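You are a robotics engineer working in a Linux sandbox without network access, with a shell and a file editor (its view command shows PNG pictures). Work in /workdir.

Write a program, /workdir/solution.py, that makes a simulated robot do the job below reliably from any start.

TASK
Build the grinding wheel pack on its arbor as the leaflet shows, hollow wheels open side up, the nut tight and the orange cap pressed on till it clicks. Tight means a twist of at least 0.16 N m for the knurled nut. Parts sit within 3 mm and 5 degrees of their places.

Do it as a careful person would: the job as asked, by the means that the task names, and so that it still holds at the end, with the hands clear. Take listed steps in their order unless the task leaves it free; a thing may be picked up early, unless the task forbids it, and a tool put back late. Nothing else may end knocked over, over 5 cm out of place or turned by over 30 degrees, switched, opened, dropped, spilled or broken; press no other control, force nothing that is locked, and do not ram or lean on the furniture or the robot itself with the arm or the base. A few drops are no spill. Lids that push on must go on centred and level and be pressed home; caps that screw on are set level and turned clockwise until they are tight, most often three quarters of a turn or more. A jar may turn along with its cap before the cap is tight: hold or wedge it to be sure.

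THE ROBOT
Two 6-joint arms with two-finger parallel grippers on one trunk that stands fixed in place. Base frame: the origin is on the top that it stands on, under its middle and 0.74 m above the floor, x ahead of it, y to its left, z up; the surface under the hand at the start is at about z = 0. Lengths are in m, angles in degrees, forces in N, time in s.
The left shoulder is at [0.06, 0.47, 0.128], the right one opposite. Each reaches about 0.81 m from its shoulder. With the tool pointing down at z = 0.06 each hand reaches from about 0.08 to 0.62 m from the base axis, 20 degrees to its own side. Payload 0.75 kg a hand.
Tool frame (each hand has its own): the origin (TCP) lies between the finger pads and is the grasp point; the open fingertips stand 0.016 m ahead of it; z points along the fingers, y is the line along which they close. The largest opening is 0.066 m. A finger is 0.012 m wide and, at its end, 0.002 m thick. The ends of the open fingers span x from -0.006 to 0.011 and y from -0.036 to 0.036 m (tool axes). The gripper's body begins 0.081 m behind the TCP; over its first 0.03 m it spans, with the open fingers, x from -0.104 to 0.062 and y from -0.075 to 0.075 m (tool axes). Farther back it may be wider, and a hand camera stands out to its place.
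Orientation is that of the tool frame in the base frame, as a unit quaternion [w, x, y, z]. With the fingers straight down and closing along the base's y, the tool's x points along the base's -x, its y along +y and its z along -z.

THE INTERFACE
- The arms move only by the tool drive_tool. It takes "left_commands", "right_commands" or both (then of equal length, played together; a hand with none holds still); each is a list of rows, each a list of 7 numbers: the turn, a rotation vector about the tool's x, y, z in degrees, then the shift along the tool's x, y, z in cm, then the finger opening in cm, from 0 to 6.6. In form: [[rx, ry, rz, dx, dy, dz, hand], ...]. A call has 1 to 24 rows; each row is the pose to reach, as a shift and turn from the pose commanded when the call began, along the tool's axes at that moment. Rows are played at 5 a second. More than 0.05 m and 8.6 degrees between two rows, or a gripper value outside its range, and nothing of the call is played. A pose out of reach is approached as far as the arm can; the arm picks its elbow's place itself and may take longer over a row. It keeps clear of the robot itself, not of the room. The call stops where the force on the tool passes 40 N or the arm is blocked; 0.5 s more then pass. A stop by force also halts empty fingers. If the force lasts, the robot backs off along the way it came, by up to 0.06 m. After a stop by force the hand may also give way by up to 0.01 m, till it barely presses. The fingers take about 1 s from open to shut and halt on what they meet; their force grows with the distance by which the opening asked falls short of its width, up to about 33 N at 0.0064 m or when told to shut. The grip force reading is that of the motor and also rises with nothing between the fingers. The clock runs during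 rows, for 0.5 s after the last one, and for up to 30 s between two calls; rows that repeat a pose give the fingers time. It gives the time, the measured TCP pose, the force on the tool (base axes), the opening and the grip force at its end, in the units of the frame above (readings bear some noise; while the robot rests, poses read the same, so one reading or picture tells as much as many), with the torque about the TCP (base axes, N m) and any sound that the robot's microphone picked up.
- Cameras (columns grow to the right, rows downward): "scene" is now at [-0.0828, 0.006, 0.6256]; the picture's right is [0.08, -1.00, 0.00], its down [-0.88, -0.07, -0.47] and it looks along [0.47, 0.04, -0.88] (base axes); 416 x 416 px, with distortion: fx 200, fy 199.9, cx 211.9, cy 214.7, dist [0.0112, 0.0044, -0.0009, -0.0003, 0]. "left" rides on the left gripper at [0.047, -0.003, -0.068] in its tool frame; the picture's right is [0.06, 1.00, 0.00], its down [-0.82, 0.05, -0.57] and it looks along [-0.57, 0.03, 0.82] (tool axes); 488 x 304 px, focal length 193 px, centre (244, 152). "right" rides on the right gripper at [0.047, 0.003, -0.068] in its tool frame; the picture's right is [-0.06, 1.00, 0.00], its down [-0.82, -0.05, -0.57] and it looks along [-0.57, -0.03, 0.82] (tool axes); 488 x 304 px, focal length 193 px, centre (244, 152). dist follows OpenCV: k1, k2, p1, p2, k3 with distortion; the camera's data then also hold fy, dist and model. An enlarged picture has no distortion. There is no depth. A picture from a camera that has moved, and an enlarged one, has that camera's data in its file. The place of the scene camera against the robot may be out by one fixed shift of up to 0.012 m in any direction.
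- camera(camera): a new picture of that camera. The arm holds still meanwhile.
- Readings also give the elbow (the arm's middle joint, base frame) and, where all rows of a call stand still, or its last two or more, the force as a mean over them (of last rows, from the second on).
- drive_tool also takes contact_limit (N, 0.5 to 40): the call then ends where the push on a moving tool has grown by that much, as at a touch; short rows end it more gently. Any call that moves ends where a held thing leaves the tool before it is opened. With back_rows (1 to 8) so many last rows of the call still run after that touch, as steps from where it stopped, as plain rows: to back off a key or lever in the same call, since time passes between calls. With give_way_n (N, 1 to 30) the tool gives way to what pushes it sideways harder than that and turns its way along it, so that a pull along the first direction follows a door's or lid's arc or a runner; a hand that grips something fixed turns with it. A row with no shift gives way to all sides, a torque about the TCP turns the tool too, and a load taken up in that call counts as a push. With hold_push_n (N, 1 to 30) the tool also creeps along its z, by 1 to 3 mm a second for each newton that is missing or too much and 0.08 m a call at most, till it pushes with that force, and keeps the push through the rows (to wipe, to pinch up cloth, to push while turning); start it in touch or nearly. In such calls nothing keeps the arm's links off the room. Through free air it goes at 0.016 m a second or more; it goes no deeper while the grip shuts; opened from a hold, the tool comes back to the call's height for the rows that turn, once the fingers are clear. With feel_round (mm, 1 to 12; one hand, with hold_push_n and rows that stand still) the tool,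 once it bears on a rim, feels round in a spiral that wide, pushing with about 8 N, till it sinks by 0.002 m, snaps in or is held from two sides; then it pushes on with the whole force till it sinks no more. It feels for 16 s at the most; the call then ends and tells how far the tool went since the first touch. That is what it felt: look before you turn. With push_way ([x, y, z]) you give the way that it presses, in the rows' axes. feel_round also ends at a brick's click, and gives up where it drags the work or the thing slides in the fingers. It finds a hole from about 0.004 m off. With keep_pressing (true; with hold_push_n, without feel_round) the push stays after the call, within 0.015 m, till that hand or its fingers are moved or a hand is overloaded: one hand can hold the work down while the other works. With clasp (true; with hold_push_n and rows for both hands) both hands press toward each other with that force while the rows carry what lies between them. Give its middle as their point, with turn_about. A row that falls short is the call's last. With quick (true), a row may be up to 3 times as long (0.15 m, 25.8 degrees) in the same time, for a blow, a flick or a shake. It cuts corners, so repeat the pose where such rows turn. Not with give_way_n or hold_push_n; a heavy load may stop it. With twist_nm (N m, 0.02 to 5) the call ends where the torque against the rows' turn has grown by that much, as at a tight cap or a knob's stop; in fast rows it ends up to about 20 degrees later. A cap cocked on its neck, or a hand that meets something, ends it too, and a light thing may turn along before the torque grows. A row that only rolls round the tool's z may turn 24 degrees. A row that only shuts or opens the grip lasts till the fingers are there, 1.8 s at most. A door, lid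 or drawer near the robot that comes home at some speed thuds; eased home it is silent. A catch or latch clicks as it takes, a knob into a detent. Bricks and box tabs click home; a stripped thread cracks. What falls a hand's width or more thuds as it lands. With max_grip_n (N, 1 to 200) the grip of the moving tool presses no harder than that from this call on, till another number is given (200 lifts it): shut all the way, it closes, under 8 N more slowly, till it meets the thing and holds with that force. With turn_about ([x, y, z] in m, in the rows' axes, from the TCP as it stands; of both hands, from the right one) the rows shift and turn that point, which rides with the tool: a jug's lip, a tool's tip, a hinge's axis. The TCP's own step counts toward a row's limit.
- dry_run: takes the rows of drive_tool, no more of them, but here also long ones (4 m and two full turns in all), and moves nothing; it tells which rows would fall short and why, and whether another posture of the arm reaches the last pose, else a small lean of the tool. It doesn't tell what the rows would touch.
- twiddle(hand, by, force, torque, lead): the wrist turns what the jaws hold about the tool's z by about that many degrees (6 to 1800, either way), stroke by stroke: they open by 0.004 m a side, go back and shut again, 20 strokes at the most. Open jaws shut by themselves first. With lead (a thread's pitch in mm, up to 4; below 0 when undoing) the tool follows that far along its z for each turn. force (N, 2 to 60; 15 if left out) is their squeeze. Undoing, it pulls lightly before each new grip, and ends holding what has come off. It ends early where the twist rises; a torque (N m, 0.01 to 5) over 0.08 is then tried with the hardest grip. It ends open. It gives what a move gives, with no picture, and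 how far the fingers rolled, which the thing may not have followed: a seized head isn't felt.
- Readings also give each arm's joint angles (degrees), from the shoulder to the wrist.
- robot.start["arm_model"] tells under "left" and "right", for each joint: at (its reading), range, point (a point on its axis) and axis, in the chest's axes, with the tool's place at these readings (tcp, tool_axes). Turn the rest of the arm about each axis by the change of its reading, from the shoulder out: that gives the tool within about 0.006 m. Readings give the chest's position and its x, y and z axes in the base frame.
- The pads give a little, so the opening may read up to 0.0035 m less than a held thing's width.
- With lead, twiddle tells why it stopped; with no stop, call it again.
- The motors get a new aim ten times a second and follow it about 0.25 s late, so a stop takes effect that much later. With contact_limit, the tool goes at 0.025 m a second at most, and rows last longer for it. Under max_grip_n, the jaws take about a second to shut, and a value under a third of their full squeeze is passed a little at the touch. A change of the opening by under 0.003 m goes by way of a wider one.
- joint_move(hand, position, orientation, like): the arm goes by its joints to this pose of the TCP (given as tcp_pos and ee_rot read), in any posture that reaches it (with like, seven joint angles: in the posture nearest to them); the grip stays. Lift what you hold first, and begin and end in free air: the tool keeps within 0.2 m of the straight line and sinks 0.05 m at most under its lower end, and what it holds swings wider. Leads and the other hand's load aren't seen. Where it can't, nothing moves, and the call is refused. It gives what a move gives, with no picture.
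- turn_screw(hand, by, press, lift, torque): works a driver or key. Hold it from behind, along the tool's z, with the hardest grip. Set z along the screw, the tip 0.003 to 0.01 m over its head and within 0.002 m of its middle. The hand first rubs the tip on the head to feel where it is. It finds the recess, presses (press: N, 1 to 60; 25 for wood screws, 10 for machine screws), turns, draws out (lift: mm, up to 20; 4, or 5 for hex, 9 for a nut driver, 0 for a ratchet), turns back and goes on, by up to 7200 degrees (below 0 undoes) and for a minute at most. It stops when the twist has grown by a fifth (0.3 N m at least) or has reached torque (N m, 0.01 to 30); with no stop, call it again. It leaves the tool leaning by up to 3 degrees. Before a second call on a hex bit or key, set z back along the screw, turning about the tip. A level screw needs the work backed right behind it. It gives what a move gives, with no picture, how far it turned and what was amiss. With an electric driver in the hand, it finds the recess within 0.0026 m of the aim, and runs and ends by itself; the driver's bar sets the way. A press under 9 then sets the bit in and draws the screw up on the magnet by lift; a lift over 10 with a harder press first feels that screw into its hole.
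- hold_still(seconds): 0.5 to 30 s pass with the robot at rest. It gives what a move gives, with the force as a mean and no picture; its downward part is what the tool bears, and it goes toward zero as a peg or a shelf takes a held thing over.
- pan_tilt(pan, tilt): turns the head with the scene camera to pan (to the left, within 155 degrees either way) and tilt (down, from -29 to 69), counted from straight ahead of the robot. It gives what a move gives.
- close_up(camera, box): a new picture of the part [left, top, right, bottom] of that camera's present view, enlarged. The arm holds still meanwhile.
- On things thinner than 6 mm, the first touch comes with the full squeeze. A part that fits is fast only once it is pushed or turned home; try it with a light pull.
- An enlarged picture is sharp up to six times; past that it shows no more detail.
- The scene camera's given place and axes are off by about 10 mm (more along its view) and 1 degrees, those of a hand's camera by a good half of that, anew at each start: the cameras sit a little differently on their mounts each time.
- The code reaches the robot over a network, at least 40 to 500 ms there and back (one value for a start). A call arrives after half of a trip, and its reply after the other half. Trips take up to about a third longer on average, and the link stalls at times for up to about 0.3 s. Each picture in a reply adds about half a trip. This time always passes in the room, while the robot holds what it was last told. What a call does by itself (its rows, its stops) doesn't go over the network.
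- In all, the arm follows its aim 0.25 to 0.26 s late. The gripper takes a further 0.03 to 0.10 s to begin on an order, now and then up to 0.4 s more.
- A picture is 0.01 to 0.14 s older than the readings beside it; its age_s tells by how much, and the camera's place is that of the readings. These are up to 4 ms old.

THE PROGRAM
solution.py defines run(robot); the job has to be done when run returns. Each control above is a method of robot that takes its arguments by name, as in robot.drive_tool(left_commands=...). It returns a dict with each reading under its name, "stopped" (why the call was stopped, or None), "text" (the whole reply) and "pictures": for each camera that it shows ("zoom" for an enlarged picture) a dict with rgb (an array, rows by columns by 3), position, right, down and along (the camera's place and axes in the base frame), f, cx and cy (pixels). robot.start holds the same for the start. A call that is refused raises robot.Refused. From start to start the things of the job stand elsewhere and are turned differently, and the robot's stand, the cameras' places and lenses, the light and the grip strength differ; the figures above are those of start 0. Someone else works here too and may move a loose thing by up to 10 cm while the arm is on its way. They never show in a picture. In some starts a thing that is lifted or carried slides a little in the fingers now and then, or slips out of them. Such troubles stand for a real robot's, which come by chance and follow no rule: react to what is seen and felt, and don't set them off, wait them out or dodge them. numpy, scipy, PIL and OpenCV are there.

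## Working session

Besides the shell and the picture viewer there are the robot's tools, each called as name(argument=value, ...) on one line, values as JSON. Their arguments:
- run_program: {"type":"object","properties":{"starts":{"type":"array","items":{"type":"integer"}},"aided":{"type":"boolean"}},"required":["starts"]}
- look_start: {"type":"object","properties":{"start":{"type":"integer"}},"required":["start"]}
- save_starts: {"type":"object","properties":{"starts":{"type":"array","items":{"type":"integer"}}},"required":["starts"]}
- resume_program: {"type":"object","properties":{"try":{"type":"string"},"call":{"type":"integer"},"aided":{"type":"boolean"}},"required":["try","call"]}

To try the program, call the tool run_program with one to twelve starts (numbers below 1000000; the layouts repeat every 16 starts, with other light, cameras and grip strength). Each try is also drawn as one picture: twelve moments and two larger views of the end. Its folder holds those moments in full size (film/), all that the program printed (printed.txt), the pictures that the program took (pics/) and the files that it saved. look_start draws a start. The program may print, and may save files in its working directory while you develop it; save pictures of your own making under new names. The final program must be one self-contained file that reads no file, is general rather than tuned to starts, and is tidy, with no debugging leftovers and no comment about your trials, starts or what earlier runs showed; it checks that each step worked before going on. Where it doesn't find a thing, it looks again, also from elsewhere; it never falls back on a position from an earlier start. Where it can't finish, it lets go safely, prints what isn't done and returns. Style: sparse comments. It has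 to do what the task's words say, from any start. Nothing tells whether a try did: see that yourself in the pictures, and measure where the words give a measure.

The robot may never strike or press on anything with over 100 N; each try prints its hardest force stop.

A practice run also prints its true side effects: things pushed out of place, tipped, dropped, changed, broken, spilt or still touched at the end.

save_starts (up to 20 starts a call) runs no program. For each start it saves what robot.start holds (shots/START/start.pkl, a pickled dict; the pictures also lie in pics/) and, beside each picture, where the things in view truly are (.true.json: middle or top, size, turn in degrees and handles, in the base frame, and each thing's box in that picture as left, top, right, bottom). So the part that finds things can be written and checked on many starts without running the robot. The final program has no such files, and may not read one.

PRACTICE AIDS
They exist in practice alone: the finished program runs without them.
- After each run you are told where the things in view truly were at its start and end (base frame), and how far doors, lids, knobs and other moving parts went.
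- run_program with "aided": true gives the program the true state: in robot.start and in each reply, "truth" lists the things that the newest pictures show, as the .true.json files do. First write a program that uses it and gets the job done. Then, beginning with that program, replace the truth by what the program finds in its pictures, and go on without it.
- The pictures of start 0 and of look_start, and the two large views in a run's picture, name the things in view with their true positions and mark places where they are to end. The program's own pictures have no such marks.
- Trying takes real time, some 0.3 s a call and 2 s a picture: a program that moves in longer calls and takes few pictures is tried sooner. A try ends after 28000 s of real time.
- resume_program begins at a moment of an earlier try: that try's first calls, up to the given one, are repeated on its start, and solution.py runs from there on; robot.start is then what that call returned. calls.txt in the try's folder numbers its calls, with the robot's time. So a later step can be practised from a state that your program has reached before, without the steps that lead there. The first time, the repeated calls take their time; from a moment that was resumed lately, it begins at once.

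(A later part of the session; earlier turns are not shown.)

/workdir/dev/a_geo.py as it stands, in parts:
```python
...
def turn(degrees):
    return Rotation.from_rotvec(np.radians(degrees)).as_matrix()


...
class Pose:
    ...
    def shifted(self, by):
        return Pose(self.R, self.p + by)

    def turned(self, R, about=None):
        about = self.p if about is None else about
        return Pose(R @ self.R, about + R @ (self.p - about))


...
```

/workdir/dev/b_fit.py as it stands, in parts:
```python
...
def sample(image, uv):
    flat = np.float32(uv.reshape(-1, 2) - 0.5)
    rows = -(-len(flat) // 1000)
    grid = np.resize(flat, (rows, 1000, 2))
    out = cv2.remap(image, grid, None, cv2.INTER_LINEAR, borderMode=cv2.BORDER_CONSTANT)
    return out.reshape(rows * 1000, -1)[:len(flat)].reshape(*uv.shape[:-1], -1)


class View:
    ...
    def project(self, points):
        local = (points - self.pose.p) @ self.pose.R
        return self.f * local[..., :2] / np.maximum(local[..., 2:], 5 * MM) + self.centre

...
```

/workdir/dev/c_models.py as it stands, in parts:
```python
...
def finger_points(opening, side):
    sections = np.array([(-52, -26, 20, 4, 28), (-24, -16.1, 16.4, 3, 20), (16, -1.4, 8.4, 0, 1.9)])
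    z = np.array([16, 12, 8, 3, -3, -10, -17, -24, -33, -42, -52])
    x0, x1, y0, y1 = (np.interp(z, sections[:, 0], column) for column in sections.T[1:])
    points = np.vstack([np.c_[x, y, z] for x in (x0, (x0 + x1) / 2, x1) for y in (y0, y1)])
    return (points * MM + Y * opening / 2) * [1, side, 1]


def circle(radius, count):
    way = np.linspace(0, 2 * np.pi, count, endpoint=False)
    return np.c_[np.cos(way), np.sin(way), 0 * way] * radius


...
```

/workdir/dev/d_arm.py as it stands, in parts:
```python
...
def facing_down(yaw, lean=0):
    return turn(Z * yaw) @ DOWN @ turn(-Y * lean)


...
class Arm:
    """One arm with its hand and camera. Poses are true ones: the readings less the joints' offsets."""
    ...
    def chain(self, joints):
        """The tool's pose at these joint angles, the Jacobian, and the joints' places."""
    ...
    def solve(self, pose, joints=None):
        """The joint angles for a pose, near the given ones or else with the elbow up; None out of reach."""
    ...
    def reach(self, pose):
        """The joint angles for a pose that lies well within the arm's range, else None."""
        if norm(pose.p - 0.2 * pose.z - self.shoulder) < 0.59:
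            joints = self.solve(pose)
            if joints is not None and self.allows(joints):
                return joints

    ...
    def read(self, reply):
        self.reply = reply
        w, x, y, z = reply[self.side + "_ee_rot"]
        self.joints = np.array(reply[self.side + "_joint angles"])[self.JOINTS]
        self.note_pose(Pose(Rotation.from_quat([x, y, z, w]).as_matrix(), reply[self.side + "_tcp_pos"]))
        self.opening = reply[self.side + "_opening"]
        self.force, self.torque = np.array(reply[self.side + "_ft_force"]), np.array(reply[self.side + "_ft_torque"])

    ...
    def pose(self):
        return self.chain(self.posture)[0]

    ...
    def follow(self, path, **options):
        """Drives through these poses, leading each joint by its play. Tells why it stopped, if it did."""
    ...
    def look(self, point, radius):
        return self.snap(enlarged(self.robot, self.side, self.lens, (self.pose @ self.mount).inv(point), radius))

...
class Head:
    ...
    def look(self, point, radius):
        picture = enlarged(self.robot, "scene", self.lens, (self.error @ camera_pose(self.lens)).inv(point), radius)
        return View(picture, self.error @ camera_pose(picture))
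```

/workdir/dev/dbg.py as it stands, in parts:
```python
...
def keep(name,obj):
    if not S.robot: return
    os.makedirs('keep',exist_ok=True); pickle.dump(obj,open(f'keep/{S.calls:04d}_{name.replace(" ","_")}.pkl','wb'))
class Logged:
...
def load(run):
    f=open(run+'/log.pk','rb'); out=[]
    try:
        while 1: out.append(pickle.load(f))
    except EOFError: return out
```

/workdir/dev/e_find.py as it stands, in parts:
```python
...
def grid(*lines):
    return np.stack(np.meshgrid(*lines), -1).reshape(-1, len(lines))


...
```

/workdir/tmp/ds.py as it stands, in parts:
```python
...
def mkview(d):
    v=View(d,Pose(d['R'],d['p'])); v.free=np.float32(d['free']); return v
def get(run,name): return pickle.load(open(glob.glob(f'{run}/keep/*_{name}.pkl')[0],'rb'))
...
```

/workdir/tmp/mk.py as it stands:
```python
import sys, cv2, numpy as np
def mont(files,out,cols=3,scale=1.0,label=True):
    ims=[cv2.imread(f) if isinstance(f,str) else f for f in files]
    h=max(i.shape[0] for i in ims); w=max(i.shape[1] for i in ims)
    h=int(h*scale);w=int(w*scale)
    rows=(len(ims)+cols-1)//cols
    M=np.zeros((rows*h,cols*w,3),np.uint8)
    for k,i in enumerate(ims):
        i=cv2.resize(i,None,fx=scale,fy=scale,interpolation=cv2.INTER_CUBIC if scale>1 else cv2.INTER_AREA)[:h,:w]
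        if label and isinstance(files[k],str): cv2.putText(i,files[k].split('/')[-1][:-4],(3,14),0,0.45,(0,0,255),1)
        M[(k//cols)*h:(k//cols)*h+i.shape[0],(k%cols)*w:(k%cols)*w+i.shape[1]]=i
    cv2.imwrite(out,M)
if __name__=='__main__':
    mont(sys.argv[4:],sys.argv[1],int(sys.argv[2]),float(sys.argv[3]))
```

```bash
cd /workdir && cat > solution.py <<'E'
import sys; sys.path.insert(0,'/workdir/dev')
from g_plan import *
from dbg import Logged
def strip(v): return dict(rgb=v.rgb,f=v.f,cx=v.centre[0],cy=v.centre[1],R=v.pose.R,p=v.pose.p,free=v.free>0.5)
def go(a,q): a.follow([a.chain(j)[0] for j in a.arc(a.posture,q)])
def run(robot):
    robot=Logged(robot)
    arms=[Arm(robot,s) for s in('left','right')]; head=Head(robot)
    a=arms[1]; go(a,a.reach(Pose(facing_down(0),[0.25,-0.45,0.25])))
    a=arms[0]; out=[]
    for roll in (0,45,90,135,-45,-90):
        go(a,np.array([52,-25,105,0,-5,roll])); v=head.look(a.pose(-Z*0.08),0.15); out.append((strip(v),a.pose.R,a.pose.p))
    go(a,np.array([52,-25,105,0,30,0]))
    keep('hand',out)
E
```

```text
(no output)
```

run_program(starts=[1])

```text
start 1: the program ran to its end; ended at 31 s after 16 calls; force stops 0; side effects: none; picture: runs/013_start1/film.png
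truly, at the start (base frame, m): back flange middle [0.17, -0.161, 0.023], turned -93.0 degrees; flat grinding wheel middle [0.166, 0.153, 0.023], turned -98.0 degrees; short spacer middle [0.266, 0.301, 0.023], turned -98.0 degrees; pointed grinding wheel middle [0.256, 0.221, 0.023], turned -98.0 degrees; long spacer middle [0.103, 0.0, 0.01], turned -140.0 degrees; dish grinding wheel middle [0.203, 0.364, 0.012], turned 51.0 degrees; short spacer middle [0.245, -0.246, 0.023], turned -93.0 degrees; cup grinding wheel middle [0.293, -0.068, 0.01], turned -162.0 degrees; clamp collar middle [0.177, 0.232, 0.023], turned -98.0 degrees; knurled nut middle [0.05, -0.142, 0.01], turned 34.0 degrees; thread cap middle [0.237, -0.294, 0.018], turned -137.0 degrees; peg board middle [0.205, -0.243, 0.012], turned -93.0 degrees; shipping label middle [0.325, 0.755, 0.075], turned -90.0 degrees; wheel pack leaflet middle [0.472, 0.046, 0.133], turned -96.0 degrees; label feeder middle [0.351, 0.755, 0.038], turned -90.0 degrees; peg board middle [0.216, 0.227, 0.012], turned -98.0 degrees
truly, at the end (base frame, m): back flange middle [0.17, -0.161, 0.023], turned -93.0 degrees; flat grinding wheel middle [0.166, 0.153, 0.023], turned -98.0 degrees; short spacer middle [0.266, 0.301, 0.023], turned -98.0 degrees; pointed grinding wheel middle [0.256, 0.221, 0.023], turned -98.0 degrees; long spacer middle [0.103, 0.0, 0.01], turned -140.0 degrees; dish grinding wheel middle [0.203, 0.364, 0.012], turned 51.0 degrees; short spacer middle [0.245, -0.246, 0.023], turned -93.0 degrees; cup grinding wheel middle [0.293, -0.068, 0.01], turned -162.0 degrees; clamp collar middle [0.177, 0.232, 0.023], turned -98.0 degrees; knurled nut middle [0.05, -0.142, 0.01], turned 34.0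 degrees; thread cap middle [0.237, -0.294, 0.018], turned -137.0 degrees; peg board middle [0.205, -0.243, 0.012], turned -93.0 degrees; wheel pack leaflet middle [0.472, 0.046, 0.133], turned -96.0 degrees; peg board middle [0.216, 0.227, 0.012], turned -98.0 degrees
```

```bash
cd /workdir && cat > tmp/v4.py <<'E'
from ds import *
from f_room import *
ims=[]
for d,R,p in get('runs/013_start1','hand'):
    v=mkview(d); T=Pose(R,p); im=np.uint8(255*(v.rgb[...,::-1]/255.)**0.55); im=cv2.resize(im,None,fx=1.3,fy=1.3)
    def box(lo,hi,c):
        P=grid(*zip(lo,hi))*MM; U=v.project(T(P))*1.3
        for i in range(8):
            for j in range(i):
                if (P[i]!=P[j]).sum()==1: cv2.line(im,tuple(np.int32(U[i])),tuple(np.int32(U[j])),c,1,cv2.LINE_AA)
    box((-104,-75,-111),(62,75,-81),(0,0,255))
    for u in v.project(T(np.vstack([finger_points(.066,1),finger_points(.066,-1)])))*1.3: cv2.circle(im,tuple(np.int32(u)),1,(0,255,0),-1)
    ims.append(im)
mont(ims,'tmp/o.jpg',3,1)
E
python3 tmp/v4.py
```

```text
(no output)
```

View /workdir/tmp/o.jpg

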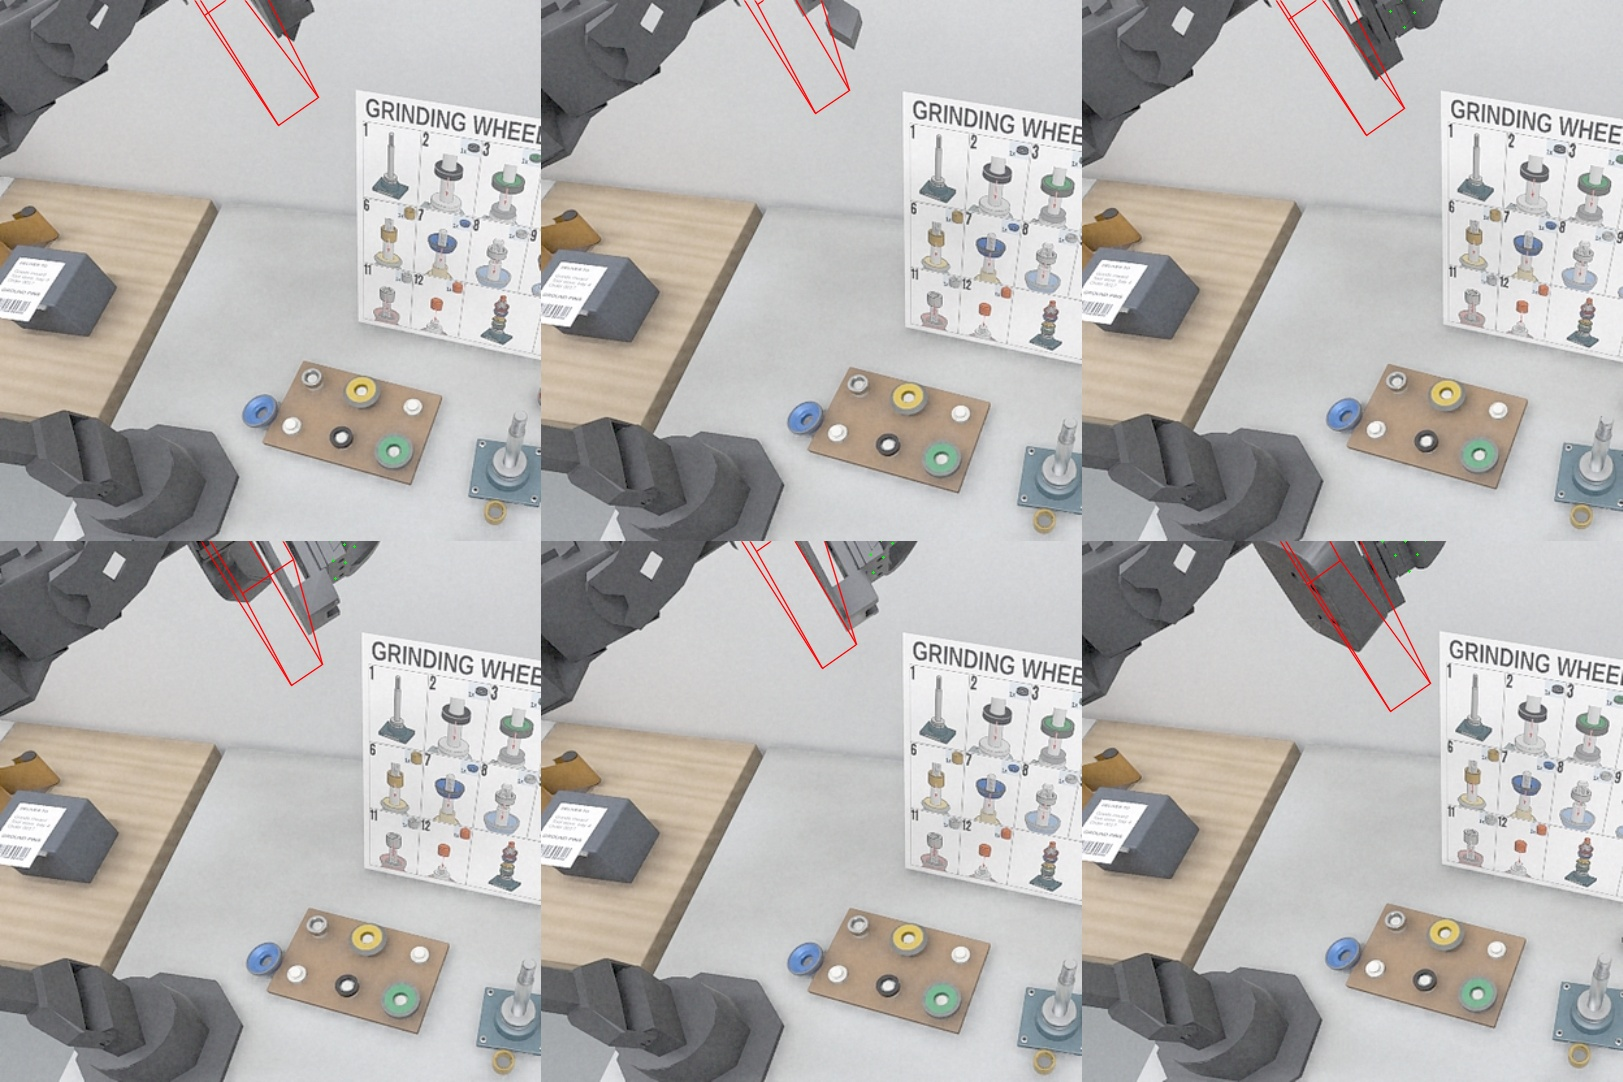

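```bash
cd /workdir && python3 - <<'E'
s=open('solution.py').read()
s=s.replace("    for roll in (0,45,90,135,-45,-90):\n        go(a,np.array([52,-25,105,0,-5,roll]));","    q=a.solve(Pose(facing_down(-72,88),[0.24,-0.1,0.29])); print(q)\n    for roll in (0,45,90,135,-45,-90):\n        q[5]=roll; go(a,q);").replace("    go(a,np.array([52,-25,105,0,30,0]))\n","")
open('solution.py','w').write(s)
E
sed -i 's/013_start1/014_start1/' tmp/v4.py; python3 - <<'E'
import sys; sys.path.insert(0,'/workdir/tmp')
from ds import *
import types
st=pickle.load(open(f'/workdir/shots/1/start.pkl','rb')); a=Arm(types.SimpleNamespace(start=st),'left'); print(a.solve(Pose(facing_down(-72,88),[0.24,-0.1,0.29])),a.joints)
E
```

```text
[ 72.7  11.8 100.1   2.  -19.9  -1.9] [  0.3 -19.   91.1  -0.1 109.1   0.2]
```

run_program(starts=[1])

```text
start 1: the program ran to its end; ended at 27 s after 15 calls; force stops 0; side effects: none; picture: runs/014_start1/film.png
truly, at the start (base frame, m): back flange middle [0.17, -0.161, 0.023], turned -93.0 degrees; flat grinding wheel middle [0.166, 0.153, 0.023], turned -98.0 degrees; short spacer middle [0.266, 0.301, 0.023], turned -98.0 degrees; pointed grinding wheel middle [0.256, 0.221, 0.023], turned -98.0 degrees; long spacer middle [0.103, 0.0, 0.01], turned -140.0 degrees; dish grinding wheel middle [0.203, 0.364, 0.012], turned 51.0 degrees; short spacer middle [0.245, -0.246, 0.023], turned -93.0 degrees; cup grinding wheel middle [0.293, -0.068, 0.01], turned -162.0 degrees; clamp collar middle [0.177, 0.232, 0.023], turned -98.0 degrees; knurled nut middle [0.05, -0.142, 0.01], turned 34.0 degrees; thread cap middle [0.237, -0.294, 0.018], turned -137.0 degrees; peg board middle [0.205, -0.243, 0.012], turned -93.0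 degrees; shipping label middle [0.325, 0.755, 0.075], turned -90.0 degrees; wheel pack leaflet middle [0.472, 0.046, 0.133], turned -96.0 degrees; label feeder middle [0.351, 0.755, 0.038], turned -90.0 degrees; peg board middle [0.216, 0.227, 0.012], turned -98.0 degrees
truly, at the end (base frame, m): back flange middle [0.17, -0.161, 0.023], turned -93.0 degrees; flat grinding wheel middle [0.166, 0.153, 0.023], turned -98.0 degrees; short spacer middle [0.266, 0.301, 0.023], turned -98.0 degrees; pointed grinding wheel middle [0.256, 0.221, 0.023], turned -98.0 degrees; long spacer middle [0.103, 0.0, 0.01], turned -140.0 degrees; dish grinding wheel middle [0.203, 0.364, 0.012], turned 51.0 degrees; short spacer middle [0.245, -0.246, 0.023], turned -93.0 degrees; cup grinding wheel middle [0.293, -0.068, 0.01], turned -162.0 degrees; clamp collar middle [0.177, 0.232, 0.023], turned -98.0 degrees; knurled nut middle [0.05, -0.142, 0.01], turned 34.0 degrees; thread cap middle [0.237, -0.294, 0.018], turned -137.0 degrees; peg board middle [0.205, -0.243, 0.012], turned -93.0 degrees; wheel pack leaflet middle [0.472, 0.046, 0.133], turned -96.0 degrees; peg board middle [0.216, 0.227, 0.012], turned -98.0 degrees
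[ 72.7  11.8 100.1   2.  -19.9  -1.9]
```

```bash
cd /workdir && python3 tmp/v4.py && echo ok
```

```text
ok
```

View /workdir/tmp/o.jpg

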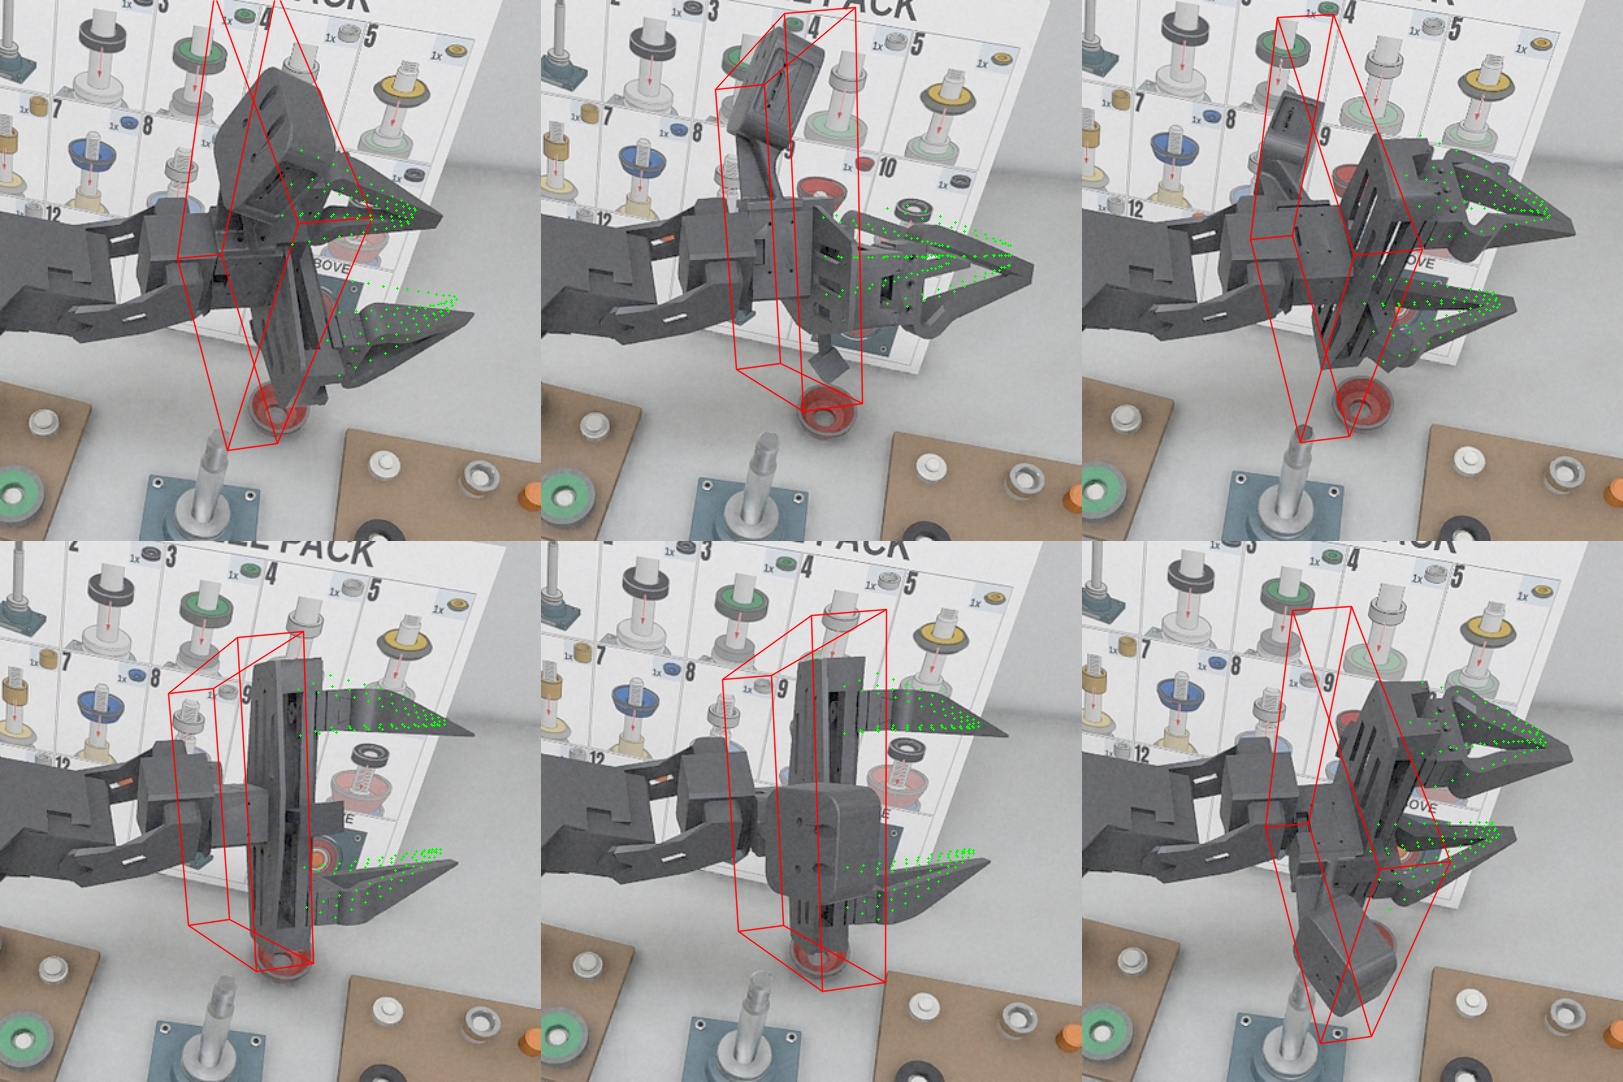

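```bash
cd /workdir && cat > tmp/v5.py <<'E'
from ds import *
from f_room import *
D=[(mkview(d),Pose(R,p)) for d,R,p in get('runs/014_start1','hand')]
tips={0:[(442,217),(474,315)],2:[(492,228),(434,303)],3:[(474,194),(458,321)],4:[(467,194),(449,320)],5:[(490,214),(434,292)]}
F=np.array([[3.5,34,16],[3.5,-34,16]])*MM
def T(x,i): return (D[i][1]@Pose(turn(Z*x[6]))).turned(turn(x[3:6])).shifted(x[:3]*MM)
def res(x):
    r=[x[:3]/15,x[3:]/3]
    for i,t in tips.items():
        u=D[i][0].project(T(x,i)(F))*1.3; r.append(min((u-t,u[::-1]-t),key=lambda e:abs(e).sum()).ravel()/2)
    return np.concatenate(r)
x=least_squares(res,np.zeros(7)).x; print(x,res(x))
gx,gy,gz=np.arange(-130,91,2),np.arange(-100,101,2),np.arange(-200,25,2)
P=np.stack(np.meshgrid(gx,gy,gz,indexing='ij'),-1); ok=np.ones(P.shape[:3],bool)
for i,(v,_) in enumerate(D):
    m=np.float32(cv2.dilate(np.uint8(v.image.max(2)<0.36),np.ones((2,2),np.uint8)))
    ok&=sample(m,v.project(T(x,i)(P.reshape(-1,3)*MM)))[:,0].reshape(ok.shape)>0.3
def show(a,u,w,n):
    im=cv2.cvtColor(np.uint8(255-np.clip(a*6+60*(a>0),0,255)),cv2.COLOR_GRAY2BGR); im=cv2.resize(im,None,fx=5,fy=5,interpolation=0)
    for k,val in enumerate(u):
        if val%20==0: cv2.line(im,(0,k*5+2),(999,k*5+2),(0,180,0),1); cv2.putText(im,f'{n[0]}{val}',(0,k*5),0,0.4,(0,0,255))
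    for k,val in enumerate(w):
        if val%20==0: cv2.line(im,(k*5+2,0),(k*5+2,999),(0,180,0),1); cv2.putText(im,f'{val}',(k*5,12),0,0.4,(255,0,0))
    return im
mont([show(ok.sum(1),gx,gz,'x'),show(ok.sum(0),gy,gz,'y'),show(ok[:,:,gz>-125].sum(2),gx,gy,'x')],'tmp/o.jpg',3,1)
E
python3 tmp/v5.py
```

```text
[  0.2 -16.4  -4.6   1.6  -3.3  -1.8   3.6] [ 0.  -1.1 -0.3  0.5 -1.1 -0.6  1.2 -0.4  1.3 -0.5  1.6  1.1 -0.3  0.9  0.2 -0.8 -0.3 -0.7 -0.7 -0.7 -0.1 -0.3 -1.   0.6 -0.5  0.7 -0.2]
```

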